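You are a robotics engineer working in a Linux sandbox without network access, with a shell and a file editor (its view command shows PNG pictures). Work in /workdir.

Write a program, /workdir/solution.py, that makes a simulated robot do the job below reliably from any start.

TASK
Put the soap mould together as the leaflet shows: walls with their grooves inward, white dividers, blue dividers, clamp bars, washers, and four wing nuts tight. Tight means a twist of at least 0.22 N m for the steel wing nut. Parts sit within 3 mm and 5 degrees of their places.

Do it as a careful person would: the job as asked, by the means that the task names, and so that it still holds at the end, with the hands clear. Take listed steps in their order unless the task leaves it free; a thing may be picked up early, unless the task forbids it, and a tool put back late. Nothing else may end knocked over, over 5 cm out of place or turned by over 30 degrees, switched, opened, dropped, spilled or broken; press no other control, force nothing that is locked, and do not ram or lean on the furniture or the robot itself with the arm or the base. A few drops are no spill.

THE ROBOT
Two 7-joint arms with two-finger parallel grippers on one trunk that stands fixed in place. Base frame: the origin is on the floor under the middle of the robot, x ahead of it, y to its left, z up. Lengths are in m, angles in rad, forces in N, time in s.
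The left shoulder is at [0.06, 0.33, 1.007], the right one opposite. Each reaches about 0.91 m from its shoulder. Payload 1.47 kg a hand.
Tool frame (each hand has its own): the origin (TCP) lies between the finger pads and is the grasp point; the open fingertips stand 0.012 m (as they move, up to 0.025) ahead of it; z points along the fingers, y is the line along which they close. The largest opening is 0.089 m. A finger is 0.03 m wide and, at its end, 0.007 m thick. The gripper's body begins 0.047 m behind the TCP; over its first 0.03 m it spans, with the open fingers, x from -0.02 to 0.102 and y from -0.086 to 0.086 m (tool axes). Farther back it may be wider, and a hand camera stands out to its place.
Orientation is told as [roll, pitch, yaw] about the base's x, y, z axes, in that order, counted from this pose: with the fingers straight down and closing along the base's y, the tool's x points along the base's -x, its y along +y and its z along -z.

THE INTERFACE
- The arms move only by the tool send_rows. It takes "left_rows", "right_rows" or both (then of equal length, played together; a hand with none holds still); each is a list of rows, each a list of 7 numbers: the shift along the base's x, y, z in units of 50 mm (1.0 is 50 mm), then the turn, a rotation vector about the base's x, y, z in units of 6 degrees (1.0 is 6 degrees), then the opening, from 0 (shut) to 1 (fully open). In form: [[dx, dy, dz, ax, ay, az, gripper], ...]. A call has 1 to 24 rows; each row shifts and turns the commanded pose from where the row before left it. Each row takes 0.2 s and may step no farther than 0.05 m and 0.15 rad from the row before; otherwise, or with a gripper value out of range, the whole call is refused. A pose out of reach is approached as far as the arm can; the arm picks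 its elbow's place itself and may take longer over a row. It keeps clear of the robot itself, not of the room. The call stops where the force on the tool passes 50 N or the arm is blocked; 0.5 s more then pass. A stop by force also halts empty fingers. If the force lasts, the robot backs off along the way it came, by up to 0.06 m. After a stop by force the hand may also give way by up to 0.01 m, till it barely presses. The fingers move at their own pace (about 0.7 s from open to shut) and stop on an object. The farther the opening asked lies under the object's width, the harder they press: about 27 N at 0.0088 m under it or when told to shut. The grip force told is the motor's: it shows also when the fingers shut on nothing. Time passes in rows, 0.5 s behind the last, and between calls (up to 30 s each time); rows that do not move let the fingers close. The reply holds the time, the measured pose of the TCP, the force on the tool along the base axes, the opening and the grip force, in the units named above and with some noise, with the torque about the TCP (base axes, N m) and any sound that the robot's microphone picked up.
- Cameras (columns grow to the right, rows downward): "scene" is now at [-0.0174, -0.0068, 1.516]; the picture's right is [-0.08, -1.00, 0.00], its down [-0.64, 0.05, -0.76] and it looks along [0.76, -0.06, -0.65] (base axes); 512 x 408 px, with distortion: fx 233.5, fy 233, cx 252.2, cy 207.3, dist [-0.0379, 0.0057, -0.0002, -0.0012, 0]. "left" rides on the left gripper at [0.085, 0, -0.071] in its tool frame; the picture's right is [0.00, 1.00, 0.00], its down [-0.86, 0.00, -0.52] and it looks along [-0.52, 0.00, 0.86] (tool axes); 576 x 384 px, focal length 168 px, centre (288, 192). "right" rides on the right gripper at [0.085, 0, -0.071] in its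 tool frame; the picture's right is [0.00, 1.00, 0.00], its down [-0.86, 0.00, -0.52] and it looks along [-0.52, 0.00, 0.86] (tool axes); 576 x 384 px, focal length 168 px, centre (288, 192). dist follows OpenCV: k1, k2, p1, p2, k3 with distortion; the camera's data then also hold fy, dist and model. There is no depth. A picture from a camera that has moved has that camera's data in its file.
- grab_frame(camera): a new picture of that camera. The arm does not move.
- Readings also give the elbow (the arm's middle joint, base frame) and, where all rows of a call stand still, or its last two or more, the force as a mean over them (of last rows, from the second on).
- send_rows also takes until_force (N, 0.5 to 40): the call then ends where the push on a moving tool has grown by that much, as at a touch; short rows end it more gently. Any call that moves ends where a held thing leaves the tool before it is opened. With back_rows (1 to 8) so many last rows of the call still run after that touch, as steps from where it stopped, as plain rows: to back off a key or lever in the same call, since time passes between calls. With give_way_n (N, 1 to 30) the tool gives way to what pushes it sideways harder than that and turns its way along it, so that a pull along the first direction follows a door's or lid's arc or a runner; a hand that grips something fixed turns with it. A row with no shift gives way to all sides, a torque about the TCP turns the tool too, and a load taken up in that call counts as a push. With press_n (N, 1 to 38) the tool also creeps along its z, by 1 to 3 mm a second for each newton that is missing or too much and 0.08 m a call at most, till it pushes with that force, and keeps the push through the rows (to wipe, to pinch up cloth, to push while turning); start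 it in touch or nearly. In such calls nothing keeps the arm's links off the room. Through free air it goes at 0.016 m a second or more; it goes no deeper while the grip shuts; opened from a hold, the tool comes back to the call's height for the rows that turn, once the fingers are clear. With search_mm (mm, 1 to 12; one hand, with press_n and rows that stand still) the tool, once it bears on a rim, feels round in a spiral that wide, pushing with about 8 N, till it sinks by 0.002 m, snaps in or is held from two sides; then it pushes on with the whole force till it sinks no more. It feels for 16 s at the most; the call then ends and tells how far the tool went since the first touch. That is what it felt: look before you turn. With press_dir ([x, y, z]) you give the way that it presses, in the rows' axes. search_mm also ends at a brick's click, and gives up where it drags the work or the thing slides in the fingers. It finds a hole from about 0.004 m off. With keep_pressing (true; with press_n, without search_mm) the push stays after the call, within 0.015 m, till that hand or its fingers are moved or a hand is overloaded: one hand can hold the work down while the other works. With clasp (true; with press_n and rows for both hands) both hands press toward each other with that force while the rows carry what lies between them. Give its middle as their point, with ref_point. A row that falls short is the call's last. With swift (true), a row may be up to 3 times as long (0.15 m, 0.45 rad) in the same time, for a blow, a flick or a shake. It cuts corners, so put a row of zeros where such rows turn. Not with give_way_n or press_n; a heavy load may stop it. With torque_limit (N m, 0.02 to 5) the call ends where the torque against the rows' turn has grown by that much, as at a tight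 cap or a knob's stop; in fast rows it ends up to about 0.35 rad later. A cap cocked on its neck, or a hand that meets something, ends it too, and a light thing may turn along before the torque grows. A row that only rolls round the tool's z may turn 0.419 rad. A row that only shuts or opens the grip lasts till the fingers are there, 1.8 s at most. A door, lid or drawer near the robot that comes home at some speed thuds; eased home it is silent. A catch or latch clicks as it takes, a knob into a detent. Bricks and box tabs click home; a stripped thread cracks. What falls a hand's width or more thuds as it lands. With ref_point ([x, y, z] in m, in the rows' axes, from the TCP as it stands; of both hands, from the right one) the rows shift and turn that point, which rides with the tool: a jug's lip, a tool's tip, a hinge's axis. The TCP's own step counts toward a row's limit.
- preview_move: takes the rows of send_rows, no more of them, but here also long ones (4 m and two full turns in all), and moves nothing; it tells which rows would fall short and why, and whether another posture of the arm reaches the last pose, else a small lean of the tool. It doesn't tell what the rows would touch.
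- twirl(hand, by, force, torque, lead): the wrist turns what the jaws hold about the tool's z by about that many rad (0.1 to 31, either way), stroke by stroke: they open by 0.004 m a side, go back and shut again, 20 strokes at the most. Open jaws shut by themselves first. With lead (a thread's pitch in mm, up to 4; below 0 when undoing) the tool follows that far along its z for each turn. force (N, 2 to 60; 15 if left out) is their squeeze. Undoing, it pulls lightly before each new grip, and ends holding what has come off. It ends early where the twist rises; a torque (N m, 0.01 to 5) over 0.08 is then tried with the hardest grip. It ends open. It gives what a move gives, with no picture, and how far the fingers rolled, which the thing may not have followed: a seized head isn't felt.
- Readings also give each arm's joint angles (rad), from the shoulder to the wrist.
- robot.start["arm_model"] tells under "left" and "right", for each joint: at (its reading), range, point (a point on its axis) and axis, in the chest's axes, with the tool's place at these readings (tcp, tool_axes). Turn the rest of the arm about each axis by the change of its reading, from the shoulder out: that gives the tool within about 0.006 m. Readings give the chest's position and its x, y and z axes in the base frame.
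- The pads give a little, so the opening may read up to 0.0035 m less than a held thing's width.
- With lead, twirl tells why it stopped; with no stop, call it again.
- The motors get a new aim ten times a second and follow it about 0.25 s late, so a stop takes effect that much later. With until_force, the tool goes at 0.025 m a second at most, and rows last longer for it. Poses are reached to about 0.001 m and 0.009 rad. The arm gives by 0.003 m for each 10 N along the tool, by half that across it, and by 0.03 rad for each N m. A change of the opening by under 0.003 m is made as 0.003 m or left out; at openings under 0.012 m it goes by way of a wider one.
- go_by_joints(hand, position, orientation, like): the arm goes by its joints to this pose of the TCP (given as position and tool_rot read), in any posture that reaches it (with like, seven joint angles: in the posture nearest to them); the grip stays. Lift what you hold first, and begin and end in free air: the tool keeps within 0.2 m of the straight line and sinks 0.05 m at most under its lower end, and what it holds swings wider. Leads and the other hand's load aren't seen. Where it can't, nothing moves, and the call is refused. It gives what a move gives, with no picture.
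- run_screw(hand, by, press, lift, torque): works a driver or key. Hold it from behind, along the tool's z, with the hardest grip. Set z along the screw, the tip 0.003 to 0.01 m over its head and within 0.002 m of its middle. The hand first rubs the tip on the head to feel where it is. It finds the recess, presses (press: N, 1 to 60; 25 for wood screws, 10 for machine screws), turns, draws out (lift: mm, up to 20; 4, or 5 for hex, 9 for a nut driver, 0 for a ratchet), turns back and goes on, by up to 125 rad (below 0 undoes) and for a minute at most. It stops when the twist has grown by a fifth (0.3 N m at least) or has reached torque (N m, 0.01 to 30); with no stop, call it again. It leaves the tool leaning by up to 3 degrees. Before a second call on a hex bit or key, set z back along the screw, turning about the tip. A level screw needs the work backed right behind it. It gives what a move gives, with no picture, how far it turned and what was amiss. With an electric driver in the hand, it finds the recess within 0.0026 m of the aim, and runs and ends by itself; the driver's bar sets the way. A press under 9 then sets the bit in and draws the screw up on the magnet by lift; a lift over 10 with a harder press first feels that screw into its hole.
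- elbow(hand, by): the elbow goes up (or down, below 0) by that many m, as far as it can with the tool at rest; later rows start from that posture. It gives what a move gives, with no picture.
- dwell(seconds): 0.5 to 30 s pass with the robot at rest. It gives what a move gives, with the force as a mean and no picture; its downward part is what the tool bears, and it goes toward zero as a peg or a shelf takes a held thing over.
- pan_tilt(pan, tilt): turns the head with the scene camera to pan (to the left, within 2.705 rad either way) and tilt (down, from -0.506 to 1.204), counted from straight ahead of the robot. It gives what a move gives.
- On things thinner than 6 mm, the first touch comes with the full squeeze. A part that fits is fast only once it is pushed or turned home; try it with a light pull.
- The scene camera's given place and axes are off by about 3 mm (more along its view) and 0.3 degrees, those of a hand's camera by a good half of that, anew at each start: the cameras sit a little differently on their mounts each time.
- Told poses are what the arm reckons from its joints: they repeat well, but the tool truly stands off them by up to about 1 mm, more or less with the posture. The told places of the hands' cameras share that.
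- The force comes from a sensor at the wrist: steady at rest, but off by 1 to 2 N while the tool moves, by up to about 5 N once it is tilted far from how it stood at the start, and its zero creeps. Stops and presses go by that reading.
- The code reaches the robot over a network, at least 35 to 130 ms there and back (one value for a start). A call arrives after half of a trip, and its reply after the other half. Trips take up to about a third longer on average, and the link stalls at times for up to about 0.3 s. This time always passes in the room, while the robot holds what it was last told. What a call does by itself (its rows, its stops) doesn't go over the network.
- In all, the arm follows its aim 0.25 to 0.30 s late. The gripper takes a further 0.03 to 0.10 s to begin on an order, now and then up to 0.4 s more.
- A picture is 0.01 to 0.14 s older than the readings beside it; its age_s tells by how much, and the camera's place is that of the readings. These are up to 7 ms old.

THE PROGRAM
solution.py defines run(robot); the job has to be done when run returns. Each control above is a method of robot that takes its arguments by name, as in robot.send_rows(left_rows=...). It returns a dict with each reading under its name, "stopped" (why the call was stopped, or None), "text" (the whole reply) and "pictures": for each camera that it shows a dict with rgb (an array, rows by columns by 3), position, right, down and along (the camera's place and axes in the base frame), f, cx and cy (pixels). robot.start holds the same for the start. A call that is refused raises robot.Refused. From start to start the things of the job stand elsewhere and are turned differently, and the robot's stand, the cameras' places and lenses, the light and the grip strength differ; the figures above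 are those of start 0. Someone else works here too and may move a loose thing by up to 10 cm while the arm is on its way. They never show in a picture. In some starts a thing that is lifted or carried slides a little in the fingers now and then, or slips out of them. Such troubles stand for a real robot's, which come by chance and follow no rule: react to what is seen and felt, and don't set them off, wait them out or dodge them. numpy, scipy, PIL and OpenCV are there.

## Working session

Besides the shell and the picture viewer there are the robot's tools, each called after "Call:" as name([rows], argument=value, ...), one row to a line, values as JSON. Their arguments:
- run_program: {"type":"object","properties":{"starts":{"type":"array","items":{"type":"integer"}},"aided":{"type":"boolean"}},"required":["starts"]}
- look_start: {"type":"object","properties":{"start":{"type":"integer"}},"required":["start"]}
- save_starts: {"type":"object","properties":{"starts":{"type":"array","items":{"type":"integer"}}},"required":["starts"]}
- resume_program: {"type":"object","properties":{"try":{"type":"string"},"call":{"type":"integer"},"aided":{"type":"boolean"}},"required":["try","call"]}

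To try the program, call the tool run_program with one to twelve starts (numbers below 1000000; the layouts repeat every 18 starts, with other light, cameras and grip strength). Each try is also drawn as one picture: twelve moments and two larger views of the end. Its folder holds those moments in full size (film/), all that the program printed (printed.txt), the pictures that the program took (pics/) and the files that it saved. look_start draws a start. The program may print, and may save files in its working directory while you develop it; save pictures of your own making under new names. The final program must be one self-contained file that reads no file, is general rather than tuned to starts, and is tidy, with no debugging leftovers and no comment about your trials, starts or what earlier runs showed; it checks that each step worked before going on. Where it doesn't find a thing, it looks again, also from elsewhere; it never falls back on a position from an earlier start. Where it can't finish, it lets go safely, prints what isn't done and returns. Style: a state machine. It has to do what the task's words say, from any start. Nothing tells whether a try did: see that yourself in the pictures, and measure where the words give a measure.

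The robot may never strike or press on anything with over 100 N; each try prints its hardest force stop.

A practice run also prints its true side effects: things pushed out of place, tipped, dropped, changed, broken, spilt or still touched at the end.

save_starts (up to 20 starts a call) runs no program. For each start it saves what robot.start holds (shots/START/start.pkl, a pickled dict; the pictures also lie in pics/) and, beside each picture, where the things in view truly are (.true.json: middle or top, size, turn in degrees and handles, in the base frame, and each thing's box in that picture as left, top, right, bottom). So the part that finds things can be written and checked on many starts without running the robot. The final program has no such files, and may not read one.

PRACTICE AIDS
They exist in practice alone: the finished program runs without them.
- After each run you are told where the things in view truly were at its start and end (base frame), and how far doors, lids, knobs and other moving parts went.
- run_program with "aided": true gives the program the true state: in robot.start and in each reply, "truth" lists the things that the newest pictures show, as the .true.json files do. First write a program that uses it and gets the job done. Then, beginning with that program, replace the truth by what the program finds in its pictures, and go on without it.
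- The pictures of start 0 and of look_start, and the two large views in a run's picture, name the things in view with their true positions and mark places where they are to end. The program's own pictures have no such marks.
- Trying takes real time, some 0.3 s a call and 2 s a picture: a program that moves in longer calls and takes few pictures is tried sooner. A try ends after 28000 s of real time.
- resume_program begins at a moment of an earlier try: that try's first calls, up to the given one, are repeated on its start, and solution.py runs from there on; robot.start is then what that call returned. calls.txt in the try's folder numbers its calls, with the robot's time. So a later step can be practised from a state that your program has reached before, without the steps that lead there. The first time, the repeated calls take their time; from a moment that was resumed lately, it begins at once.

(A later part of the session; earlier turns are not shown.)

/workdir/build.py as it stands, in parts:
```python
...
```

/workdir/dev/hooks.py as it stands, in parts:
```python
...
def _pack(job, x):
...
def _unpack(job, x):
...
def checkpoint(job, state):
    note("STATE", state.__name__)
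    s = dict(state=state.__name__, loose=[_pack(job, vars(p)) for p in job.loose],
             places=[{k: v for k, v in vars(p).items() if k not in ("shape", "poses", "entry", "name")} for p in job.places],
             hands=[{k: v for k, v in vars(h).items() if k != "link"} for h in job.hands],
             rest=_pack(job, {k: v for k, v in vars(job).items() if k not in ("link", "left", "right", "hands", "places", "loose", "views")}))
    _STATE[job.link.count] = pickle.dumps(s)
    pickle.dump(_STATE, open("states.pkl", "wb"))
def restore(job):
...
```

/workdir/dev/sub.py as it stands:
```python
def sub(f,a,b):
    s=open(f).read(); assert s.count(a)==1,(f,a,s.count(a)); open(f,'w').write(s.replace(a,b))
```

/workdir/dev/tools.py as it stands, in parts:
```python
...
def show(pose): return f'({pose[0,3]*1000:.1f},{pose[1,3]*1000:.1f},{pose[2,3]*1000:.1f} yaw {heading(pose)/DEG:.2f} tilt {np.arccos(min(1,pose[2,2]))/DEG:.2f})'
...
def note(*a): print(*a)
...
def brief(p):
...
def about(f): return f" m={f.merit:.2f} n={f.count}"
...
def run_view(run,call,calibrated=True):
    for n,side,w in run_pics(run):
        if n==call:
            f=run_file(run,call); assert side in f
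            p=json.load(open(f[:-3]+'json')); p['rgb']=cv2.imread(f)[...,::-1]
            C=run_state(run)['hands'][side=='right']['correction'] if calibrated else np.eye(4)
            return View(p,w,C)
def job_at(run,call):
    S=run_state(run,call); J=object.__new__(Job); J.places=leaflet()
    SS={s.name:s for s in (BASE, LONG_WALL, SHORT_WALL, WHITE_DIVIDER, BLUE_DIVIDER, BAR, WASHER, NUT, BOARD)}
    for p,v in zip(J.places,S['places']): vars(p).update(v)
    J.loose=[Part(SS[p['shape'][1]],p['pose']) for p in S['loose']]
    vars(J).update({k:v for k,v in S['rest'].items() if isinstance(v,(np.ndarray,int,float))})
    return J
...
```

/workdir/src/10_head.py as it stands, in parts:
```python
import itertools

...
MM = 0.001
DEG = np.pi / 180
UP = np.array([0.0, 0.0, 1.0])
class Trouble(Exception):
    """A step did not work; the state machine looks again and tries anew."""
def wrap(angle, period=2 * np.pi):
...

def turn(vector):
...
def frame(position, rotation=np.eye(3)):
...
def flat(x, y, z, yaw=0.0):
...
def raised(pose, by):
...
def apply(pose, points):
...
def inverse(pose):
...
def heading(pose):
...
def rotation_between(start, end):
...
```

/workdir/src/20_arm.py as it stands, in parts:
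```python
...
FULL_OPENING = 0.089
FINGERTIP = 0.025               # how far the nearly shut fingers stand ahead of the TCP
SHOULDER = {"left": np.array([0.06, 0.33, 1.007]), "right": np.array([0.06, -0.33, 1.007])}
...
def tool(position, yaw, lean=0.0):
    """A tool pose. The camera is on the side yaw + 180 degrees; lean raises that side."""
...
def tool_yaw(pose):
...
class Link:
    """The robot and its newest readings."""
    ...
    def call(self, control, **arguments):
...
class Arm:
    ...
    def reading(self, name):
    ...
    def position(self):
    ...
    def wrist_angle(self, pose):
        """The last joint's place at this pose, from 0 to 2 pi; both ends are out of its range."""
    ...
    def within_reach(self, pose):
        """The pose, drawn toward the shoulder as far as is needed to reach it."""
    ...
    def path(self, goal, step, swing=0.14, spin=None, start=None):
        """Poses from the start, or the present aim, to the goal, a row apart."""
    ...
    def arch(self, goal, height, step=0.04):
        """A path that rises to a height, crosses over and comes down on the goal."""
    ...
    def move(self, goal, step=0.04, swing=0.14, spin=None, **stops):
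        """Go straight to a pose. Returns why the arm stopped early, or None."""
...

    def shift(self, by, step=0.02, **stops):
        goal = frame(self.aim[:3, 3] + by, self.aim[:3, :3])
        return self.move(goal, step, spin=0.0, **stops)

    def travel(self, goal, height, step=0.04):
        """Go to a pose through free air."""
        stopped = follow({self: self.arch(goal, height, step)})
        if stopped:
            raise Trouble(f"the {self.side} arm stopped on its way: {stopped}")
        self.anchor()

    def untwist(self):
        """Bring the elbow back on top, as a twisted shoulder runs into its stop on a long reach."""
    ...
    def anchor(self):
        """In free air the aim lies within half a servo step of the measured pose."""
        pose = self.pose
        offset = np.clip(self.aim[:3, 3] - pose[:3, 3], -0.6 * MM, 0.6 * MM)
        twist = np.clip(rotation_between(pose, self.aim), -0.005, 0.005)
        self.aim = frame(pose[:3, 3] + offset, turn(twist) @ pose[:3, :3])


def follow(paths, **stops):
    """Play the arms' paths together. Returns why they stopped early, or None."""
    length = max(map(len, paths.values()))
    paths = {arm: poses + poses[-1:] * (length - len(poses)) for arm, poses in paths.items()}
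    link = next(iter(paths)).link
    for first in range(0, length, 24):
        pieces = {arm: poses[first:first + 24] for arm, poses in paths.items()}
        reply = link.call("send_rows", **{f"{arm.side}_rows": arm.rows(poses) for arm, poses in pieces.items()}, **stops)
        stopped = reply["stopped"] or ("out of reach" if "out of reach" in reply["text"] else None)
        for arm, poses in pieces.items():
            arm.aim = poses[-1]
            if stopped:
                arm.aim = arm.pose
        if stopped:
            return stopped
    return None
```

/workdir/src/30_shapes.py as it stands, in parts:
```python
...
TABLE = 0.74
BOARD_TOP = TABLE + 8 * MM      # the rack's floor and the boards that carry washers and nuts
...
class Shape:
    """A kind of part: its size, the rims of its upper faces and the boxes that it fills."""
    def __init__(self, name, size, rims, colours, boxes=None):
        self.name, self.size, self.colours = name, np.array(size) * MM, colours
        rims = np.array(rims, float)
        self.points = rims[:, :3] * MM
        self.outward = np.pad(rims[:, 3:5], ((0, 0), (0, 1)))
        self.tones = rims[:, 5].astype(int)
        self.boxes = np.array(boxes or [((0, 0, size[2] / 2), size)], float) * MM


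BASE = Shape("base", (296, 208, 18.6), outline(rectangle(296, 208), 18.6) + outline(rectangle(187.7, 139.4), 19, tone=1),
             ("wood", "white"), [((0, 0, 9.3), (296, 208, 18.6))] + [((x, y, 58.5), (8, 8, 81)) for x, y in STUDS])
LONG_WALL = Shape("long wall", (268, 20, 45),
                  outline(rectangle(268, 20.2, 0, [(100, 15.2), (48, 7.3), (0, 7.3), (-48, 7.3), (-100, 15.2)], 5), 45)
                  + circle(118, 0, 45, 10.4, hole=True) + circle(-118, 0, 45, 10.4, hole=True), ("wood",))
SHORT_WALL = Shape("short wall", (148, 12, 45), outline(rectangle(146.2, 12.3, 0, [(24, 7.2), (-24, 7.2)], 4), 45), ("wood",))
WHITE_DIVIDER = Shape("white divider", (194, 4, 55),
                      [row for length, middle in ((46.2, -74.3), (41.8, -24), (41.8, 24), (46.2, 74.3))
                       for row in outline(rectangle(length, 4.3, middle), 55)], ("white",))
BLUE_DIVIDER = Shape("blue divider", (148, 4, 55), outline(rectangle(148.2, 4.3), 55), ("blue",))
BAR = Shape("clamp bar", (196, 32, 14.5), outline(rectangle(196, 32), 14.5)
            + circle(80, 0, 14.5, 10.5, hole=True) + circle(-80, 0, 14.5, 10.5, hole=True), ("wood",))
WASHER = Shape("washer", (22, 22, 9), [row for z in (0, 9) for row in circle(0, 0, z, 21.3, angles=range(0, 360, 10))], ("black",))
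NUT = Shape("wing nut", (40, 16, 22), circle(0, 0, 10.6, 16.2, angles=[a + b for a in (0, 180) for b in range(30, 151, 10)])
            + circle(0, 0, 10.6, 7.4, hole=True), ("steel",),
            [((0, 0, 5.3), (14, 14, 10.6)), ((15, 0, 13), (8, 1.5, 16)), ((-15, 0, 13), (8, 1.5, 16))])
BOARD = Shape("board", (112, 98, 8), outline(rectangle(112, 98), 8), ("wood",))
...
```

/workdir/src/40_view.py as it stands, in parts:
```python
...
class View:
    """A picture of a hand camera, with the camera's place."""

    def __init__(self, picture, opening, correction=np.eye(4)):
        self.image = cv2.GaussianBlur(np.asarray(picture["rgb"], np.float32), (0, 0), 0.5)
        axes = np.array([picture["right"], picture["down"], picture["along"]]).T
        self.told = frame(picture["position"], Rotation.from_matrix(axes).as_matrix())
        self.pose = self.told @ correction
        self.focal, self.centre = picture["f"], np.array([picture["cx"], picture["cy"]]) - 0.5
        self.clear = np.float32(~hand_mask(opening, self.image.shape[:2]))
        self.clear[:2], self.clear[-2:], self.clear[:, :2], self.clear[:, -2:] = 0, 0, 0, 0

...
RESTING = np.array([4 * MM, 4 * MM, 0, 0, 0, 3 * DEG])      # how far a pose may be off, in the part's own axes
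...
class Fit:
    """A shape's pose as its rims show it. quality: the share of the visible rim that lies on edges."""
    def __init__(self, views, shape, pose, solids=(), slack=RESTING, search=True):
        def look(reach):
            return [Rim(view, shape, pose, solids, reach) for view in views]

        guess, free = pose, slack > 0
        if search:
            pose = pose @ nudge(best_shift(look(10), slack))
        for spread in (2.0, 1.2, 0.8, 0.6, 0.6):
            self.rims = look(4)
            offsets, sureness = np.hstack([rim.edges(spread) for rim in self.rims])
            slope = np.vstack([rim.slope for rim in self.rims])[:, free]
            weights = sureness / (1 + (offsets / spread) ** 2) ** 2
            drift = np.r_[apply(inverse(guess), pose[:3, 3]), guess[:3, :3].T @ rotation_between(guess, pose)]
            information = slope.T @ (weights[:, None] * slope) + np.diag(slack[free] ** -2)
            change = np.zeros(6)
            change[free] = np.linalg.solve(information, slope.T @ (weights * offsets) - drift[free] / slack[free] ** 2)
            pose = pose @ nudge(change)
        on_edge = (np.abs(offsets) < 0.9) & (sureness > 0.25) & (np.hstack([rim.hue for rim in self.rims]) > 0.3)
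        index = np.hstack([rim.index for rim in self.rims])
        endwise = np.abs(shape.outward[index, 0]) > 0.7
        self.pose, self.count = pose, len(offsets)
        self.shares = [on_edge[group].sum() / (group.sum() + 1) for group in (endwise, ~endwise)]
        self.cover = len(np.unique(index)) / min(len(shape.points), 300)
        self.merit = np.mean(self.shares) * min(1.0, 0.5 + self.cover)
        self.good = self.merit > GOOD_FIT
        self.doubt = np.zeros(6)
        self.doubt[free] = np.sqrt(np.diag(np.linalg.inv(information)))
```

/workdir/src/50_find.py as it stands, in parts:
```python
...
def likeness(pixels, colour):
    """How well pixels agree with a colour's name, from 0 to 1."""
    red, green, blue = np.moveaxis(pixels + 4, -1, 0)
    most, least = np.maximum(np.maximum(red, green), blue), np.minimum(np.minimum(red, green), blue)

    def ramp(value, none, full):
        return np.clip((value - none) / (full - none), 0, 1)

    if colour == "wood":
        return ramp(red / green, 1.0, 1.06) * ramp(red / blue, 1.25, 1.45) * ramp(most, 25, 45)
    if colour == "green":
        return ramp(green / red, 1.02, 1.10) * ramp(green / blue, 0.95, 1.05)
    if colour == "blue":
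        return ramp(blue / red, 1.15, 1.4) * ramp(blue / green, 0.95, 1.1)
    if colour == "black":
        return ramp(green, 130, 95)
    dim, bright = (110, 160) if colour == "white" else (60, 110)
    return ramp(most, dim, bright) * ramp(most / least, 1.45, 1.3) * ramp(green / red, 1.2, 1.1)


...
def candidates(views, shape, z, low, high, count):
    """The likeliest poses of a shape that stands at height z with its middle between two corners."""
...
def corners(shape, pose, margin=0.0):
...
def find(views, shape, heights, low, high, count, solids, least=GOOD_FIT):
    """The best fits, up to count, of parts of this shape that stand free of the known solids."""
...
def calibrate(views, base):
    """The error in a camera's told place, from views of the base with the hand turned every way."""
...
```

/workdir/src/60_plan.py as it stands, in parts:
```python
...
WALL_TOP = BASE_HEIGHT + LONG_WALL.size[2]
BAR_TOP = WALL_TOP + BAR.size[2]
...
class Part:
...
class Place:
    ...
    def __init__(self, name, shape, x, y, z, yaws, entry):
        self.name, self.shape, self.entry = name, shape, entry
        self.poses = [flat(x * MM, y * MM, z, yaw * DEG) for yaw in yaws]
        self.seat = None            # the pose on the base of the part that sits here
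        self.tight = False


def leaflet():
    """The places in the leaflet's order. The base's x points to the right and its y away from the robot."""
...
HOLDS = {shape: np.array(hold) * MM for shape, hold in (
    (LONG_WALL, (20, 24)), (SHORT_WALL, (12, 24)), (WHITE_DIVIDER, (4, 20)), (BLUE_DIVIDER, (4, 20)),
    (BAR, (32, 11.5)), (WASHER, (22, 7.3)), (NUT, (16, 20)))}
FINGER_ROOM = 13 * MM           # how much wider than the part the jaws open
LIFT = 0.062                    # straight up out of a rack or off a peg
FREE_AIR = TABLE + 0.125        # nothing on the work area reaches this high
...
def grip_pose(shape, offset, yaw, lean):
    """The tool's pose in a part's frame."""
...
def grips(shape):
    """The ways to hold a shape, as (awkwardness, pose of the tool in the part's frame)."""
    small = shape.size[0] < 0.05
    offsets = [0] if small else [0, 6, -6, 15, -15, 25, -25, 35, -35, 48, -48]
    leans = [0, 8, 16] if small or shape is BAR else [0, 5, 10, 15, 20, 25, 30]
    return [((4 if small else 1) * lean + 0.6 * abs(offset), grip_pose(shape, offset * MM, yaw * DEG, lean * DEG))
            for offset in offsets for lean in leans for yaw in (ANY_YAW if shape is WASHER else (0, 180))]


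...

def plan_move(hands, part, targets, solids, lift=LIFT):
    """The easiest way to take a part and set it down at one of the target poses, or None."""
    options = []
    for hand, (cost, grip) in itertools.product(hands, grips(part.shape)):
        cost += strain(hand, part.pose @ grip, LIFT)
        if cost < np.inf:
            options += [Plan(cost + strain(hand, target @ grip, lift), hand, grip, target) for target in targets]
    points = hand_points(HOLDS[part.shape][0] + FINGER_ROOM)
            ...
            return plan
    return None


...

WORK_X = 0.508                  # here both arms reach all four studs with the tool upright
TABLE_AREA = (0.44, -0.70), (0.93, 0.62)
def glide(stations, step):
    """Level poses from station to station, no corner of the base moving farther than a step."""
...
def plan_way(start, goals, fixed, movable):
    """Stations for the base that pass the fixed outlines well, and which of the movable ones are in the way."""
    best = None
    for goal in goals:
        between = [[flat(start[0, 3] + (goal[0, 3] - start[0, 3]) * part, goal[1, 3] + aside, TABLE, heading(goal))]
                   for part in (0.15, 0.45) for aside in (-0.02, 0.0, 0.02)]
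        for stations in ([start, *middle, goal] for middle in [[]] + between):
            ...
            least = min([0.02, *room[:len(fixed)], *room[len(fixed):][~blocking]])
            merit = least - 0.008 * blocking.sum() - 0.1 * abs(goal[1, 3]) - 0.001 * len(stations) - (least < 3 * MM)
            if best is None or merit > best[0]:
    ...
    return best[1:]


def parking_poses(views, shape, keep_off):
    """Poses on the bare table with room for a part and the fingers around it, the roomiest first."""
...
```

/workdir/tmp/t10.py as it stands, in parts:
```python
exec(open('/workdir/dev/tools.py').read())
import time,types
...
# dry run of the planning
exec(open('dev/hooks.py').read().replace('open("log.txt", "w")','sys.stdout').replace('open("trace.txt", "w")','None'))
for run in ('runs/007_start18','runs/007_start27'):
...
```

View /workdir/tmp/a.png

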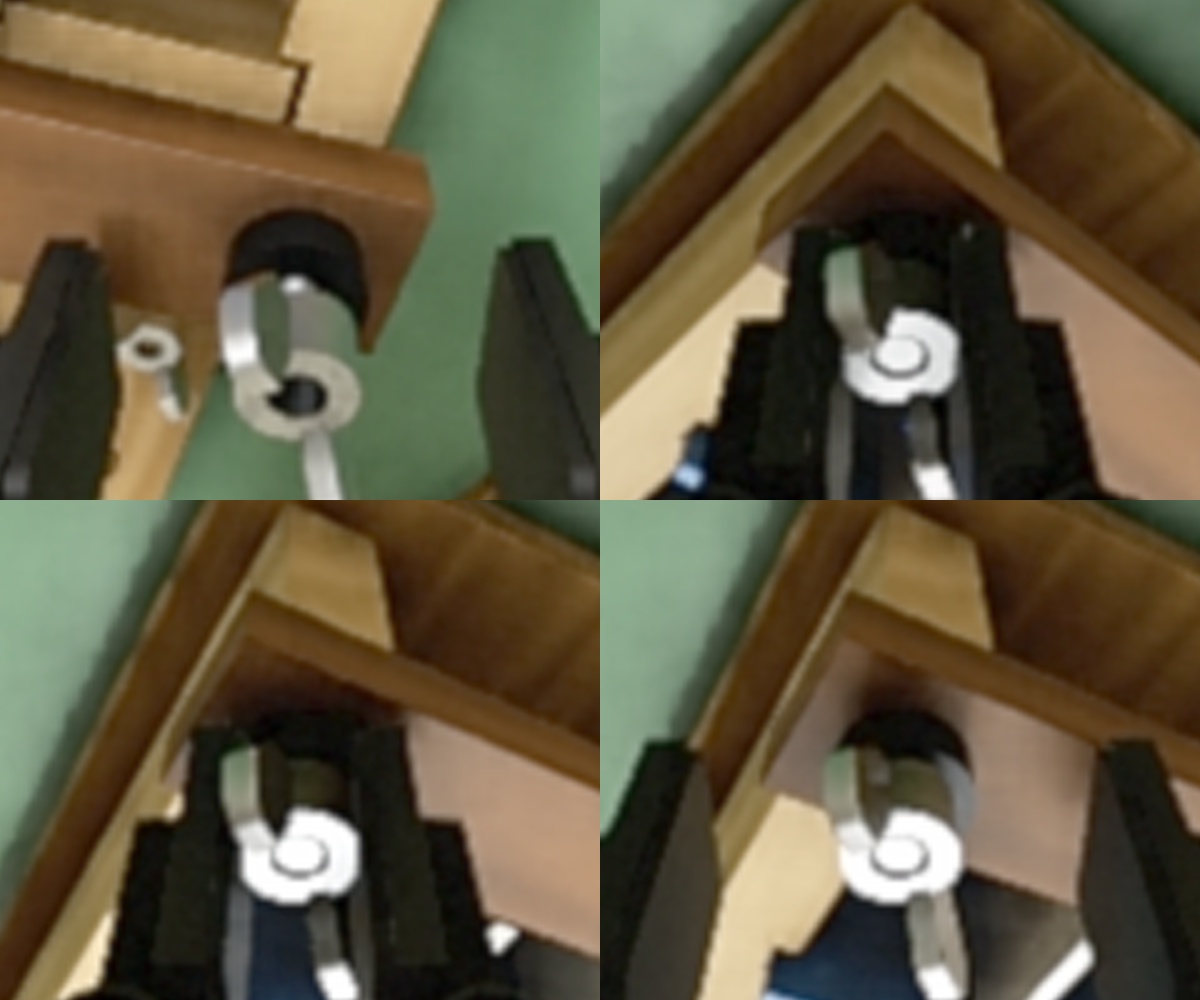

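```bash
cd /workdir; cat > src/70_job.py <<'E'


# --------------------------------------------------------------------------- the job

CAMERA = (0.085, 0.0, -0.071)
HAND_HEIGHT = FREE_AIR + 0.035
SURVEY = [(0.54, 0.44), (0.77, 0.41), (0.75, 0.23), (0.54, 0.24)]
STANDS_ON = {LONG_WALL: [TABLE], BAR: [TABLE], SHORT_WALL: [TABLE], BOARD: [TABLE],
             WHITE_DIVIDER: [BOARD_TOP, TABLE], BLUE_DIVIDER: [BOARD_TOP, TABLE], WASHER: [BOARD_TOP, TABLE], NUT: [BOARD_TOP, TABLE]}
GRIPPED = np.array([4 * MM, 0.7 * MM, 0, 0, 0, 0.4 * DEG])
CARRIED = np.array([4 * MM, 0.7 * MM, 0.7 * MM, 0, 0.5 * DEG, 0.4 * DEG])
SEATED = np.array([2.5 * MM, 2.5 * MM, 2 * MM, 0, 1 * DEG, 1.5 * DEG])
CLEAR_OF_WINGS = 0.052
TIGHT = 0.38                    # N m, well over the 0.22 asked
PATIENCE = 6                    # setbacks in a row


def overhead(x, y, z=1.02, lean=22 * DEG):
    """The tool pose that has the camera at this point, looking down."""
    return tool((x, y, z), np.pi, lean) @ frame(np.negative(CAMERA))


class Hand(Arm):
    """An arm with its camera."""

    def __init__(self, link, side):
        super().__init__(link, side)
        self.correction = None

    def look(self):
        picture = self.link.call("grab_frame", camera=self.side)["pictures"][self.side]
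        note("pic", self.link.count, self.side, round(self.width, 4))  #DEV
        return View(picture, self.width, self.side, np.eye(4) if self.correction is None else self.correction)

    def look_from(self, pose):
        self.travel(self.within_reach(pose), HAND_HEIGHT)
        return self.look()

    def holds(self, thickness):
        return max(thickness - 3.5 * MM, 2 * MM) < self.width < thickness + 2 * MM

    def rise(self, by=LIFT):
        if self.move(self.within_reach(raised(self.aim, by)), 0.012, spin=0.0):
            raise Trouble(f"the {self.side} hand did not come up")

    def stand_by(self):
        if self.aim[1, 3] * self.outward < 0.43 or self.aim[2, 3] < 0.94:
            self.travel(tool((0.45, 0.46 * self.outward, 0.97), np.pi), HAND_HEIGHT)


class Job:
    """The state machine: each state does one step, checks it and returns the next state."""

    def __init__(self, robot):
        self.link = Link(robot)
        self.left, self.right = self.hands = Hand(self.link, "left"), Hand(self.link, "right")
        self.places = leaflet()
        self.base = self.home = self.way = None
        self.loose, self.rack, self.views = [], [], []
        self.hand = self.part = self.place = self.plan = self.target = None
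        self.held = None            # the pose of the part in the tool's frame, while one is held
        self.setbacks = self.tries = 0

    def run(self):
        state = self.begin
        state = restore(self) or state  #DEV
        while state and self.setbacks <= PATIENCE:
            checkpoint(self, state)  #DEV
            try:
                state = state()
            except Trouble as trouble:
                note("TROUBLE", trouble)  #DEV
                print(f"Setback: {trouble}.")
                self.setbacks += 1
                state = self.recover
        self.finish()

    # ----- what is known

    def on_base(self, base):
        return [(BASE, base)] + [(place.shape, base @ place.seat) for place in self.places if place.seat is not None]

    def solids(self, without=None):
        return [(part.shape, part.pose) for part in self.loose if part is not without] + self.on_base(self.base)

    def mould(self):
        """The base and the large parts on it as one shape."""
        rims, colours = [], []
        for shape, pose in self.on_base(np.eye(4)):
            if not shape.small:
                rims += list(np.c_[apply(pose, shape.points) / MM, shape.outward @ pose[:2, :3].T, shape.tones + len(colours)])
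                colours += shape.colours
        return Shape("mould", BASE.size / MM, rims, colours, (BASE.boxes / MM).tolist())

    def sight_mould(self, views, others=()):
        fit = Fit(views, self.mould(), self.base, self.solids() + list(others))
        note("mould", show(fit.pose), "moved", brief(inverse(self.base) @ fit.pose), about(fit))  #DEV
        if not fit.good:
            raise Trouble("the mould is not where it was")
        self.base = fit.pose

    def sight_part(self, pose, slack=RESTING):
        """See the chosen part where it stands, and note its pose."""
        fit = Fit([self.hand.look()], self.part.shape, pose, self.solids(without=self.part), slack)
        note("  seen", brief(inverse(pose) @ fit.pose), about(fit))  #DEV
        if not fit.good:
            raise Trouble(f"the {self.part.shape.name} is not where it was")
        self.part.pose = frame(fit.pose[:3, 3], pose[:3, :3]) if self.part.shape.small else fit.pose

    def is_seated(self, views):
        """Whether the part that was just put in sits in its place. If so, its seat is noted."""
        place, expected = self.place, self.base @ self.target
        others = [(shape, pose) for shape, pose in self.solids() if np.linalg.norm(pose[:3, 3] - expected[:3, 3]) > 5 * MM]
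        fit = Fit(views, place.shape, expected, others, SEATED * (1 if not place.shape.small else (0.4, 0.4, 1, 0, 0, 0)))
        error = inverse(expected) @ fit.pose
        note("  seated", place.name, brief(error), about(fit))  #DEV
        if fit.good and np.linalg.norm(error[:2, 3]) < 2.8 * MM and abs(error[2, 3]) < 2 * MM:
            place.seat = self.target @ flat(error[0, 3], error[1, 3], 0, heading(error))
            self.setbacks = 0
            return True
        return False

    # ----- both hands

    def use(self, hand):
        """Clear the other hand out of this one's way."""
        (self.right if hand is self.left else self.left).stand_by()
        hand.untwist()
        self.hand = hand
        return hand

    def both(self, left, right):
        stopped = follow({self.left: self.left.arch(left, HAND_HEIGHT), self.right: self.right.arch(right, HAND_HEIGHT)})
        if stopped:
            raise Trouble(f"the arms stopped on their way: {stopped}")

    # ----- states: getting ready

    def begin(self):
        self.both(tool((0.42, 0.30, 1.03), 0), tool((0.42, -0.30, 1.03), 0))
        return self.survey

    def survey(self):
        """Take pictures all over the table, after a setback from other places, and find the mould."""
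        aside = 0.02 * (0, 0, 1, -1)[self.setbacks % 4]
        self.views = []
        for hand in self.hands:
            hand.opening = FULL_OPENING
            hand.stand_by()
            hand.untwist()
        for x, y in SURVEY:
            self.both(overhead(x - abs(aside), y + aside), overhead(x - abs(aside), aside - y))
            self.views += [hand.look() for hand in self.hands]
        for hand in self.hands:
            self.use(hand)
            self.views += [hand.look_from(overhead(x + aside, 0.05 * hand.outward + aside)) for x in (0.71, 0.54)]
        guesses = [pose @ flat(0, 0, 0, np.pi * (np.sin(heading(pose)) > 0))
                   for pose in candidates(self.views, BASE, TABLE, *TABLE_AREA, 6)]
        fits = [Fit(self.views, self.mould(), pose, self.on_base(pose)) for pose in guesses + [self.base] if pose is not None]
        fit = max(fits, key=lambda fit: fit.merit, default=None)
        note("survey", fit and show(fit.pose) + about(fit))  #DEV
        if not fit or fit.merit < 0.2:
            raise Trouble("the base is not to be seen")
        self.base = fit.pose
        return self.adjust_cameras

    def adjust_cameras(self):
        """Find how each camera truly sits on its hand, by looking at the base with the hand turned every way."""
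        for hand in self.hands:
            if hand.correction is None:
                spot = np.array([min(self.base[0, 3] - 0.09, 0.65), self.base[1, 3] + 0.03 * hand.outward, HAND_HEIGHT])
                bearing = np.arctan2(spot[1] - SHOULDER[hand.side][1], spot[0] - SHOULDER[hand.side][0])
                self.use(hand)
                views = [hand.look_from(tool(spot, bearing + angle * DEG)) for angle in (135, 45, 225, 315)]
                correction, agreement = calibrate(views + [view for view in self.views if view.side == hand.side], self.base)
                note("calibrated", hand.side, brief(correction), round(agreement, 2))  #DEV
                if agreement < 0.45:
                    raise Trouble(f"the {hand.side} camera's pictures of the base do not agree")
                hand.correction = correction
        return self.take_stock

    def take_stock(self):
        """Find the parts that are not yet on the base."""
        self.loose = []
        self.sight_mould(self.views)
        if self.target is not None and self.place.seat is None:
            self.is_seated(self.views)
        self.target = None
        for shape, heights in STANDS_ON.items():
            count = 2 if shape is BOARD else sum(place.shape is shape and place.seat is None for place in self.places)
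            if count:
                fits = find(self.views, shape, heights, *TABLE_AREA, count, self.solids())
                self.loose += [Part(shape, fit.pose) for fit in fits]
                note("found", shape.name, len(fits), "of", count, [show(fit.pose) + about(fit) for fit in fits])  #DEV
        if self.way is None or self.home[0, 3] < self.base[0, 3] + 0.05:
            self.home = self.base
            self.rack = [corners(part.shape, part.pose, 0.02) for part in self.loose if part.shape in (WHITE_DIVIDER, BLUE_DIVIDER)]
        return self.clear_way if any(not place.done for place in self.places) else self.push_back

    def fixed_outlines(self):
        return self.rack + [corners(BOARD, part.pose) for part in self.loose if part.shape is BOARD]

    def clear_way(self):
        """Plan the base's way to the front and set aside what lies on it."""
        if abs(self.base[0, 3] - WORK_X) < 0.014 and abs(self.base[1, 3]) < 0.035:
            return self.choose
        movable = [part for part in self.loose if part.shape in (LONG_WALL, SHORT_WALL, BAR)]
        goals = [flat(WORK_X, y, TABLE, -np.pi / 2) for y in np.arange(-0.02, 0.0201, 0.005)]
        self.way, blocking, room = plan_way(self.base, goals, self.fixed_outlines(), [corners(part.shape, part.pose) for part in movable])
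        note("way", [show(pose) for pose in self.way], blocking, round(room, 4))  #DEV
        if not blocking.any():
            return self.draw_near
        self.part, self.place = movable[np.argmax(blocking)], None
        hands = sorted(self.hands, key=lambda hand: hand.outward * (1 if self.part.shape is BAR else -1))
        self.plan = self.plan_parking(hands, grips(self.part.shape))
        return self.pick

    def plan_parking(self, hands, ways):
        """A plan to set the chosen part down on the bare table, off the base's way."""
        part = self.part
        keep_off = [corners(BASE, pose, 0.02) for pose in glide([self.base, self.way[-1]] + self.way[::-1], 0.04)]
        keep_off += [corners(shape, pose, 0.01) for shape, pose in self.solids(without=part)] + self.rack
        spots = parking_poses(self.views, part.shape, keep_off)
        for hand in hands:
            def drawback(spot):
                room, pose = spot
                reach = np.linalg.norm(pose[:2, 3] - SHOULDER[hand.side][:2])
                return 0.3 * reach + 3 * max(0.0, reach - 0.64) - 3 * min(room, 0.04)
            for _, pose in sorted(spots, key=drawback)[:12]:
                plan = plan_move([hand], ways, part, [pose, pose @ flat(0, 0, 0, np.pi)], self.solids(without=part))
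                if plan:
                    return plan
        raise Trouble(f"there is no room to set the {part.shape.name} aside")

    def draw_near(self):
        """Draw the base to the front, where both arms reach all its studs."""
        self.slide(self.way[1:])
        return self.clear_way

    def slide(self, stations):
        """Take the mould with both hands, by its clamp bars or else its near studs, and slide it through the stations."""
        def together(poses, step, **stops):
            return follow({hand: hand.path(pose, step, spin=0.0) for hand, pose in zip(self.hands, poses)}, **stops)

        def jaws(opening):
            self.left.opening = self.right.opening = opening
            follow({hand: [hand.aim] for hand in self.hands})

        def sight():
            self.sight_mould([self.use(self.left).look_from(overhead(self.base[0, 3] - 0.03, self.base[1, 3] + 0.05, 1.0))])

        bars = [place.seat[0, 3] for place in self.places if place.shape is BAR and place.seat is not None]
        if len(bars) == 2:
            thickness, holds = HOLDS[BAR][0], [flat(x, 0, WALL_TOP, -np.pi / 2) @ grip_pose(BAR, 0, 0, 16 * DEG) for x in bars]
        else:
            height = 0.076 if self.places[0].seat is None else BAR_TOP + FINGERTIP + 5 * MM
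            thickness, holds = 8 * MM, [tool((x * MM, -0.08, height), -np.pi / 2, 10 * DEG) for x in (-118, 118)]
        self.right.untwist()
        sight()
        self.left.travel(overhead(0.62, 0.25), HAND_HEIGHT)
        self.left.opening = self.right.opening = thickness + FINGER_ROOM
        self.both(*(hand.within_reach(raised(self.base @ hold, 0.05)) for hand, hold in zip(self.hands, holds)))
        self.sight_mould([hand.look() for hand in self.hands])
        if together([self.base @ hold for hold in holds], 0.01, until_force=5):
            raise Trouble("a hand met something on its way to the mould")
        jaws(0.0)
        if not all(hand.holds(thickness) for hand in self.hands):
            raise Trouble("the hands did not get hold of the mould")
        way = glide([self.base] + stations, 5 * MM)
        stopped = follow({hand: [pose @ hold for pose in way] for hand, hold in zip(self.hands, holds)}, until_force=25)
        note("slid", stopped, self.left.force, self.right.force)  #DEV
        left, right = (hand.pose @ inverse(hold) for hand, hold in zip(self.hands, holds))
        reached = flat(*(left[:2, 3] + right[:2, 3]) / 2, TABLE, heading(left) + wrap(heading(right) - heading(left)) / 2)
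        jaws(thickness + FINGER_ROOM)
        together([hand.within_reach(raised(hand.aim, 0.06)) for hand in self.hands], 0.015)
        self.base = frame(reached[:3, 3] + 0.015 * (self.base[:3, 3] - reached[:3, 3]), reached[:3, :3])    # it lags in the jaws
        sight()
        if stopped:
            raise Trouble(f"the mould stuck on its way: {stopped}")

    # ----- states: one part

    def choose(self):
        """Take up the leaflet's next open place, and the part and the grasp that suit it best."""
        open_places = [place for place in self.places if place.seat is None]
        slack = [place for place in self.places if place.seat is not None and not place.done
                 and not (open_places and place.tightenings)]
        if slack:
            self.place = slack[0]
            return self.return_to_nut
        if not open_places:
            return self.push_back
        self.place, self.tries = open_places[0], 0
        alike = [place for place in open_places if place.shape is self.place.shape]
        parts = [part for part in self.loose if part.shape is self.place.shape]
        if not parts:
            raise Trouble(f"no {self.place.shape.name} is to be seen")
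        plans = [[self.plan_for(part, place) for part in parts] for place in alike[:len(parts)]]
        _, matches = linear_sum_assignment([[plan.cost if plan else 1e4 for plan in row] for row in plans])
        self.part, self.plan = parts[matches[0]], plans[0][matches[0]]
        if not self.plan:       # no one grasp does it: put the part where the hand on its place's side takes it easily
            hands = sorted(self.hands, key=lambda hand: hand.outward * self.place.poses[0][0, 3])
            self.plan, self.place = self.plan_parking(hands, grips(self.part.shape)), None
            self.setbacks += 1
        return self.pick

    def plan_for(self, part, place):
        lift = place.entry + 8 * MM - place.poses[0][2, 3]
        targets = [self.base @ pose for pose in place.poses]
        return plan_move(self.hands, grips(part.shape), part, targets, self.solids(without=part), lift)

    def pick(self):
        """Take the part, with a look at it from above, from close by and in the shut jaws."""
        part, hand, grip = self.part, self.use(self.plan.hand), self.plan.grip
        thickness, depth = HOLDS[part.shape]
        note("pick", part.shape.name, show(part.pose), hand.side, "grip", brief(grip), "to", show(self.plan.target), round(self.plan.cost, 1))  #DEV
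        hand.opening = thickness + 3 * FINGER_ROOM
        hand.travel(raised(part.pose @ grip, LIFT), HAND_HEIGHT)
        self.sight_part(part.pose)
        hand.opening = thickness + FINGER_ROOM
        hand.trim(raised(part.pose @ grip, depth + 8 * MM), 0.008)
        self.sight_part(part.pose)
        if hand.trim(part.pose @ grip, 0.005, until_force=5):
            raise Trouble(f"the fingers met something at the {part.shape.name}")
        hand.grip(0.0)
        note("  gripped", round(hand.width, 4), brief(inverse(part.pose @ grip) @ hand.pose), hand.force)  #DEV
        if not hand.holds(thickness):
            raise Trouble(f"the fingers did not get the {part.shape.name}")
        centred = hand.pose @ inverse(grip)
        along = apply(inverse(centred), part.pose[:3, 3])[0]
        self.sight_part(flat(*centred[:2, 3], part.pose[2, 3], heading(centred)) @ flat(along, 0, 0), GRIPPED)
        self.held = inverse(hand.pose) @ part.pose
        self.loose.remove(part)
        low = raised(hand.aim, 0.02)
        if follow({hand: hand.path(low, 0.005, spin=0.0) + hand.path(raised(hand.aim, LIFT), 0.015, spin=0.0, start=low)}):
            raise Trouble(f"the {part.shape.name} did not come up")
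        return self.insert if self.place else self.set_aside

    def carry(self, pose):
        """Bring the held part to a pose and see how it sits in the fingers. Returns the view."""
        hand, shape = self.hand, self.part.shape
        goal = pose @ inverse(self.held)
        hand.travel(goal, FREE_AIR + goal[2, 3] - pose[2, 3], 0.03)
        if not hand.holds(HOLDS[shape][0]):
            raise Trouble(f"the {shape.name} slipped out of the fingers")
        view = hand.look()
        fit = Fit([view], shape, hand.pose @ self.held, [], CARRIED * ((0.6, 1, 0, 0, 0, 0) if shape.small else 1))
        note("  in hand", brief(inverse(hand.pose @ self.held) @ fit.pose), about(fit), round(hand.width, 4))  #DEV
        if fit.good:
            self.held = inverse(hand.pose) @ fit.pose
        self.part.pose = hand.pose @ self.held
        return view

    def let_go(self):
        self.hand.grip(HOLDS[self.part.shape][0] + FINGER_ROOM)
        self.held = None
        self.hand.rise()
        self.hand.opening = 0.06

    def set_aside(self):
        hand, part, target = self.hand, self.part, self.plan.target
        self.carry(raised(target, 0.02))
        stopped = hand.trim(raised(target, -3 * MM) @ inverse(self.held), 0.004, until_force=4)
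        note("  set down", stopped, brief(inverse(target) @ hand.pose @ self.held), hand.force)  #DEV
        self.let_go()
        self.sight_part(target)
        self.loose.append(part)
        return self.survey if self.setbacks else self.clear_way

    def true_place(self, nominal):
        """A place's pose, moved to suit the grooves as the walls really stand."""
        wall = {SHORT_WALL: LONG_WALL, WHITE_DIVIDER: SHORT_WALL, BLUE_DIVIDER: LONG_WALL}.get(self.place.shape)
        if not wall:
            return nominal
        ends = []
        for end in apply(nominal, [(side * self.place.shape.size[0] / 2, 0, 0) for side in (-1, 1)]):
            mate = min((place for place in self.places if place.shape is wall), key=lambda place: np.linalg.norm(place.seat[:3, 3] - end))
            ends.append(apply(mate.seat @ inverse(mate.poses[0]), end))
        span = ends[1] - ends[0]
        return flat(*(ends[0] + span / 2), np.arctan2(span[1], span[0]))

    def insert(self):
        """Line the held part up over its place and lower it in."""
        hand, part, place = self.hand, self.part, self.place
        if part.shape is NUT:
            nominal = min(place.poses, key=lambda pose: abs(hand.wrist_angle(self.base @ pose @ inverse(self.held)) - 305 * DEG))
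        else:
            nominal = min(place.poses, key=lambda pose: abs(wrap(heading(self.base @ pose) - heading(self.plan.target))))
        depth = place.entry - nominal[2, 3]
        view = self.carry(raised(self.base @ nominal, depth + 7 * MM))
        self.sight_mould([view], [(part.shape, part.pose)])
        self.target = self.true_place(nominal)
        goal = self.base @ self.target @ inverse(self.held)
        hand.trim(raised(goal, depth + 3 * MM), 0.002)
        note("  hover", brief(inverse(self.base @ self.target) @ hand.pose @ self.held), hand.force)  #DEV
        if part.shape is NUT:
            return self.start_thread
        stopped = hand.trim(raised(goal, -2.5 * MM), 0.003, until_force=8)
        note("  down", stopped, brief(inverse(self.base @ self.target) @ hand.pose @ self.held), hand.force)  #DEV
        if self.height_left() > 2 * MM:
            return self.try_again
        self.let_go()
        return self.check

    def height_left(self):
        """How high the held part is above its place."""
        return (self.hand.pose @ self.held)[2, 3] - (self.base @ self.target)[2, 3]

    def try_again(self):
        self.hand.look()  #DEV
        self.tries += 1
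        if self.tries > 3:
            raise Trouble(f"the {self.place.name} does not go in")
        return self.insert

    def check(self):
        """See from two sides that the part sits in its place."""
        x, y, _ = apply(self.base, 0.6 * self.target[:3, 3])
        views = [self.hand.look_from(overhead(x + 0.02 + aside, y + aside, 0.99, 15 * DEG)) for aside in (-0.035, 0.035)]
        self.sight_mould(views, [(self.place.shape, self.base @ self.target)])
        if not self.is_seated(views):
            if self.place.shape is not NUT:  #DEV
                raise Trouble(f"the {self.place.name} does not sit right")
        self.target = None
        return self.choose

    # ----- states: a wing nut

    def start_thread(self):
        """Set the nut on its stud, turn it under a light push, and try it with a light pull."""
        hand, place = self.hand, self.place
        hand.trim(raised(self.base @ self.target, 4 * MM) @ inverse(self.held), 0.001, until_force=3)
        note("  touch", brief(inverse(self.base @ self.target) @ hand.pose @ self.held), hand.force)  #DEV
        hand.spin(90 * DEG - hand.wrist_angle(hand.aim), 0.3, press_n=4)
        hand.aim[2, 3] = before = hand.position[2]
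        note("  turned", brief(inverse(self.base @ self.target) @ hand.pose @ self.held), hand.force)  #DEV
        hand.shift(5 * MM * UP, 0.001, until_force=7)
        note("  pulled", brief(inverse(self.base @ self.target) @ hand.pose @ self.held), hand.force)  #DEV
        if hand.position[2] - before > 2.2 * MM:
            return self.try_again
        hand.grip(CLEAR_OF_WINGS)
        self.held, place.seat, place.hand = None, self.target, hand
        hand.shift(((self.base @ self.target)[2, 3] + FINGERTIP + 3.5 * MM - hand.aim[2, 3]) * UP, 0.003)
        return self.turn_nut

    def return_to_nut(self):
        place, hand = self.place, self.use(self.place.hand)
        hand.opening = CLEAR_OF_WINGS
        self.sight_mould([hand.look_from(raised(self.base @ place.hold, 0.035))])
        if hand.trim(self.base @ place.hold, 0.005, until_force=5):
            raise Trouble(f"the fingers met something at the {place.name}")
        self.target = place.seat
        return self.tighten if place.tightenings else self.turn_nut

    def grip_nut(self):
        """Shut the jaws on the nut's hub, after turning back half a turn if the wrist nears its end."""
        hand, place = self.hand, self.place
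        if hand.wrist_angle(hand.aim) < 125 * DEG:
            if hand.opening < CLEAR_OF_WINGS:
                hand.grip(CLEAR_OF_WINGS)
            hand.spin(np.pi, 0.4)
        if hand.opening:
            hand.grip(0.0)
        if not hand.holds(HOLDS[NUT][0]):
            raise Trouble(f"the fingers did not get the {place.name}")

    def twist_nut(self, angle, swing, **stops):
        hand, place = self.hand, self.place
        before = hand.wrist_angle(hand.pose)
        stopped = hand.spin(-angle, swing, **stops)
        place.turned += before - hand.wrist_angle(hand.pose)
        place.hold = inverse(self.base) @ hand.aim
        return stopped

    def turn_nut(self):
        """Run the nut down by one stroke."""
        if self.place.turned > 12 * 2 * np.pi:
            raise Trouble(f"the {self.place.name} does not tighten")
        self.grip_nut()
        seated = self.twist_nut(self.hand.wrist_angle(self.hand.aim) - 90 * DEG, 0.14, torque_limit=0.16)
        return self.tighten if seated else self.turn_nut

    def tighten(self):
        """Turn the nut on in small steps until the twist that it takes is well over the one asked."""
        hand, place = self.hand, self.place
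        self.grip_nut()
        while hand.wrist_angle(hand.aim) > 60 * DEG:
            self.twist_nut(3 * DEG, 0.02)
            note("   twist", place.name, hand.reading("ft_torque")[2], round(place.turned / DEG), round(hand.width, 4))  #DEV
            if hand.twist_holds(TIGHT):
                place.tightenings += 1
                hand.grip(CLEAR_OF_WINGS)
                hand.rise(0.04)
                return self.check if place.tightenings == 1 else self.choose
        return self.turn_nut

    # ----- states: the end, and setbacks

    def push_back(self):
        """Slide the finished mould back to where its base stood."""
        if np.linalg.norm(self.base[:2, 3] - self.home[:2, 3]) < 0.025:
            return None
        stations, _, room = plan_way(self.home, [self.base], self.fixed_outlines(), [])
        note("way back", [show(pose) for pose in stations], round(room, 4))  #DEV
        self.slide(stations[-2::-1])
        return self.push_back

    def recover(self):
        """Set down what is still held, lift the hands clear and look at everything afresh."""
        if self.held is not None and self.hand.holds(HOLDS[self.part.shape][0]):
            self.part.pose, self.target = self.hand.pose @ self.held, None
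            self.plan = self.plan_parking([self.hand], [(0, inverse(self.held))])
            return self.set_aside
        self.held = None
        for hand in self.hands:
            if hand.position[2] < HAND_HEIGHT:
                if hand.opening == 0:
                    hand.grip(hand.width + FINGER_ROOM)
                hand.rise(HAND_HEIGHT - hand.position[2])
        return self.survey

    def finish(self):
        """Let go of anything held, take the hands away and tell what is not done."""
        if self.held is not None:
            with contextlib.suppress(Trouble):
                self.hand.shift((TABLE - (self.hand.pose @ self.held)[2, 3]) * UP, 0.005, until_force=4)
                self.let_go()
        for hand in self.hands:
            with contextlib.suppress(Trouble):
                if hand.opening == 0:
                    hand.grip(hand.width + FINGER_ROOM)
                hand.stand_by()
        undone = [place.name for place in self.places if not place.done]
        print("Not done: " + ", ".join(undone) + "." if undone else "The mould is together and its four wing nuts are tight.")


def run(robot):
    Job(robot).run()
E
python - <<'E'
exec(open('dev/sub.py').read())
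sub('src/10_head.py','import itertools','import contextlib\nimport itertools')
sub('src/30_shapes.py','''        rims = np.array(rims, float)
''','''        self.small = size[0] < 50
        rims = np.array(rims, float)
''')
sub('src/40_view.py','''    def __init__(self, picture, opening, correction=np.eye(4)):
''','''    def __init__(self, picture, opening, side, correction):
        self.side = side
''')
sub('src/40_view.py','''        self.shares = [on_edge[group].sum() / (group.sum() + 1) for group in (endwise, ~endwise)]
''','''        groups = [index >= 0] if shape.small else [endwise, ~endwise]
        self.shares = [on_edge[group].sum() / (group.sum() + 1) for group in groups]
''')
sub('src/50_find.py','(60, 110)','(30, 60)')
sub('src/60_plan.py','''        self.tight = False
''','''        self.hand = self.hold = None    # for a nut: the hand that turns it and that hand's last pose on the base
        self.turned, self.tightenings = 0.0, 0

    @property
    def done(self):
        """A nut is tightened once more when all four are on."""
        return self.seat is not None and (self.shape is not NUT or self.tightenings > 1)
''')
sub('src/60_plan.py','''    small = shape.size[0] < 0.05
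    offsets = [0] if small else [0, 6, -6, 15, -15, 25, -25, 35, -35, 48, -48]
    leans = [0, 8, 16] if small or shape is BAR else [0, 5, 10, 15, 20, 25, 30]
    return [((4 if small else 1) * lean''','''    offsets = [0] if shape.small else [0, 6, -6, 15, -15, 25, -25, 35, -35, 48, -48]
    leans = [0] if shape is NUT else [0, 8, 16] if shape in (WASHER, BAR) else [0, 5, 10, 15, 20, 25, 30]
    return [((4 if shape.small else 1) * lean''')
sub('src/60_plan.py','def plan_move(hands, part, targets','def plan_move(hands, ways, part, targets')
sub('src/60_plan.py','itertools.product(hands, grips(part.shape))','itertools.product(hands, ways)')
sub('src/60_plan.py','WORK_X = 0.508 ','WORK_X = 0.500 ')
sub('src/60_plan.py','''        between = [[flat(start[0, 3] + (goal[0, 3] - start[0, 3]) * part, goal[1, 3] + aside, TABLE, heading(goal))]
                   for part in (0.15, 0.45) for aside in (-0.02, 0.0, 0.02)]''','''        between = [[flat(start[0, 3] + (goal[0, 3] - start[0, 3]) * part, y, TABLE, heading(goal))]
                   for part in (0.15, 0.45, 0.75) for y in (-0.04, -0.02, 0.0, 0.02)]''')
sub('src/60_plan.py','0.1 * abs(goal[1, 3])','0.4 * abs(goal[1, 3])')
sub('src/20_arm.py','''    def shift(self, by''','''    def trim(self, goal, step, **stops):
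        """Go to a pose close by."""
        return self.move(goal, step, spin=wrap(tool_yaw(goal) - tool_yaw(self.aim)), **stops)

    def spin(self, angle, swing, **stops):
        return self.move(frame(self.aim[:3, 3], turn(UP * angle) @ self.aim[:3, :3]), swing=swing, spin=angle, **stops)

    def twist_holds(self, least):
        """Whether the clockwise twist on the tool is at least so much, as the median of several readings."""
        twists = [self.reading("ft_torque")[2]]
        while len(twists) < 5 and np.median(twists) > 0.8 * least:
            self.link.call("dwell", seconds=0.5)
            twists.append(self.reading("ft_torque")[2])
        note("      ", twists) if len(twists) > 1 else None  #DEV
        return np.median(twists) >= least

    def shift(self, by''')
sub('src/20_arm.py','''            raise Trouble(f"the {self.side} arm stopped on its way: {stopped}")
        self.anchor()
''','''            raise Trouble(f"the {self.side} arm stopped on its way: {stopped}")
''')
sub('src/20_arm.py','''#DEV
            self.anchor()
''','''#DEV
''')
sub('src/20_arm.py','''        """In free air the aim lies within half a servo step of the measured pose."""
        pose = self.pose
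        offset = np.clip(self.aim[:3, 3] - pose[:3, 3], -0.6 * MM, 0.6 * MM)
        twist = np.clip(rotation_between(pose, self.aim), -0.005, 0.005)
''','''        """In free air the measured pose scatters about the true aim by half a servo step."""
        pose = self.pose
        offset = np.clip(0.7 * (self.aim[:3, 3] - pose[:3, 3]), -0.6 * MM, 0.6 * MM)
        twist = np.clip(0.7 * rotation_between(pose, self.aim), -0.005, 0.005)
''')
sub('src/20_arm.py','''            arm.aim = poses[-1]
            if stopped:
                arm.aim = arm.pose
''','''            moved = np.linalg.norm(poses[-1][:3, 3] - arm.aim[:3, 3]) > 0.02
            arm.aim = arm.pose if stopped else poses[-1]
            if moved and not stops:
                arm.anchor()
''')
sub('dev/tools.py','return View(p,w,C)','return View(p,w,side,C)')
sub('dev/hooks.py','''places=[{k: v for k, v in vars(p).items() if k not in ("shape", "poses", "entry", "name")} for p in job.places],''','''places=[_pack(job, {k: v for k, v in vars(p).items() if k not in ("shape", "poses", "entry", "name")}) for p in job.places],''')
sub('dev/hooks.py','vars(p).update(v)\n    for h','vars(p).update(_unpack(job, v))\n    for h')
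sub('dev/hooks.py','''    note("STATE", state.__name__)
''','''    note("STATE", state.__name__)
    if state.__name__ == "turn_nut" and job.place.turned > 0: return
''')
E
sed -n '/^def follow/,$p' src/20_arm.py; cat tmp/t10.py | head -40
```

```text
def follow(paths, **stops):
    """Play the arms' paths together. Returns why they stopped early, or None."""
    length = max(map(len, paths.values()))
    paths = {arm: poses + poses[-1:] * (length - len(poses)) for arm, poses in paths.items()}
    link = next(iter(paths)).link
    for first in range(0, length, 24):
        pieces = {arm: poses[first:first + 24] for arm, poses in paths.items()}
        reply = link.call("send_rows", **{f"{arm.side}_rows": arm.rows(poses) for arm, poses in pieces.items()}, **stops)
        stopped = reply["stopped"] or ("out of reach" if "out of reach" in reply["text"] else None)
        for arm, poses in pieces.items():
            moved = np.linalg.norm(poses[-1][:3, 3] - arm.aim[:3, 3]) > 0.02
            arm.aim = arm.pose if stopped else poses[-1]
            if moved and not stops:
                arm.anchor()
        if stopped:
            return stopped
    return None
exec(open('/workdir/dev/tools.py').read())
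import time,types
run='runs/007_start19'
V=[run_view(run,n,False) for n,s,w in run_pics(run)]
print([show(f.pose)+about(f) for f in find(V,BASE,[TABLE],*TABLE_AREA,2,[],0.1)])
# dry run of the planning
exec(open('dev/hooks.py').read().replace('open("log.txt", "w")','sys.stdout').replace('open("trace.txt", "w")','None'))
for run in ('runs/007_start18','runs/007_start27'):
    RESUME=base64.b64encode(pickle.load(open(run+'/states.pkl','rb'))[39]); RESUME_STATE=None
    job=Job(types.SimpleNamespace(start=pickle.load(open('shots/0/start.pkl','rb')))); restore(job)
    job.views=[run_view(run,n) for n,s,w in run_pics(run)]
    for k in range(5):
        t=time.time(); nxt=job.clear_way()
        if nxt.__name__!='pick': break
        print(job.part.shape.name,job.plan.hand.side,brief(job.plan.grip),show(job.plan.target),job.plan.cost,f'{time.time()-t:.1f}s'); job.part.pose=job.plan.target
    job.base=job.way[-1]
    while True:
        t=time.time()
        if not job.choose(): break
        print(job.place.name,job.plan.hand.side,show(job.part.pose),np.round(job.plan.grip[:3,3]*1000),round(np.degrees(np.arcsin(abs(job.plan.grip[0,2]))),1),round(job.plan.cost,1),f'{time.time()-t:.1f}s'); job.loose.remove(job.part); job.place.seat=inverse(job.base)@job.plan.target
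```

```bash
cd /workdir; python build.py dev; python -m pyflakes solution.py 2>/dev/null | head
```

```text
1402 lines
```

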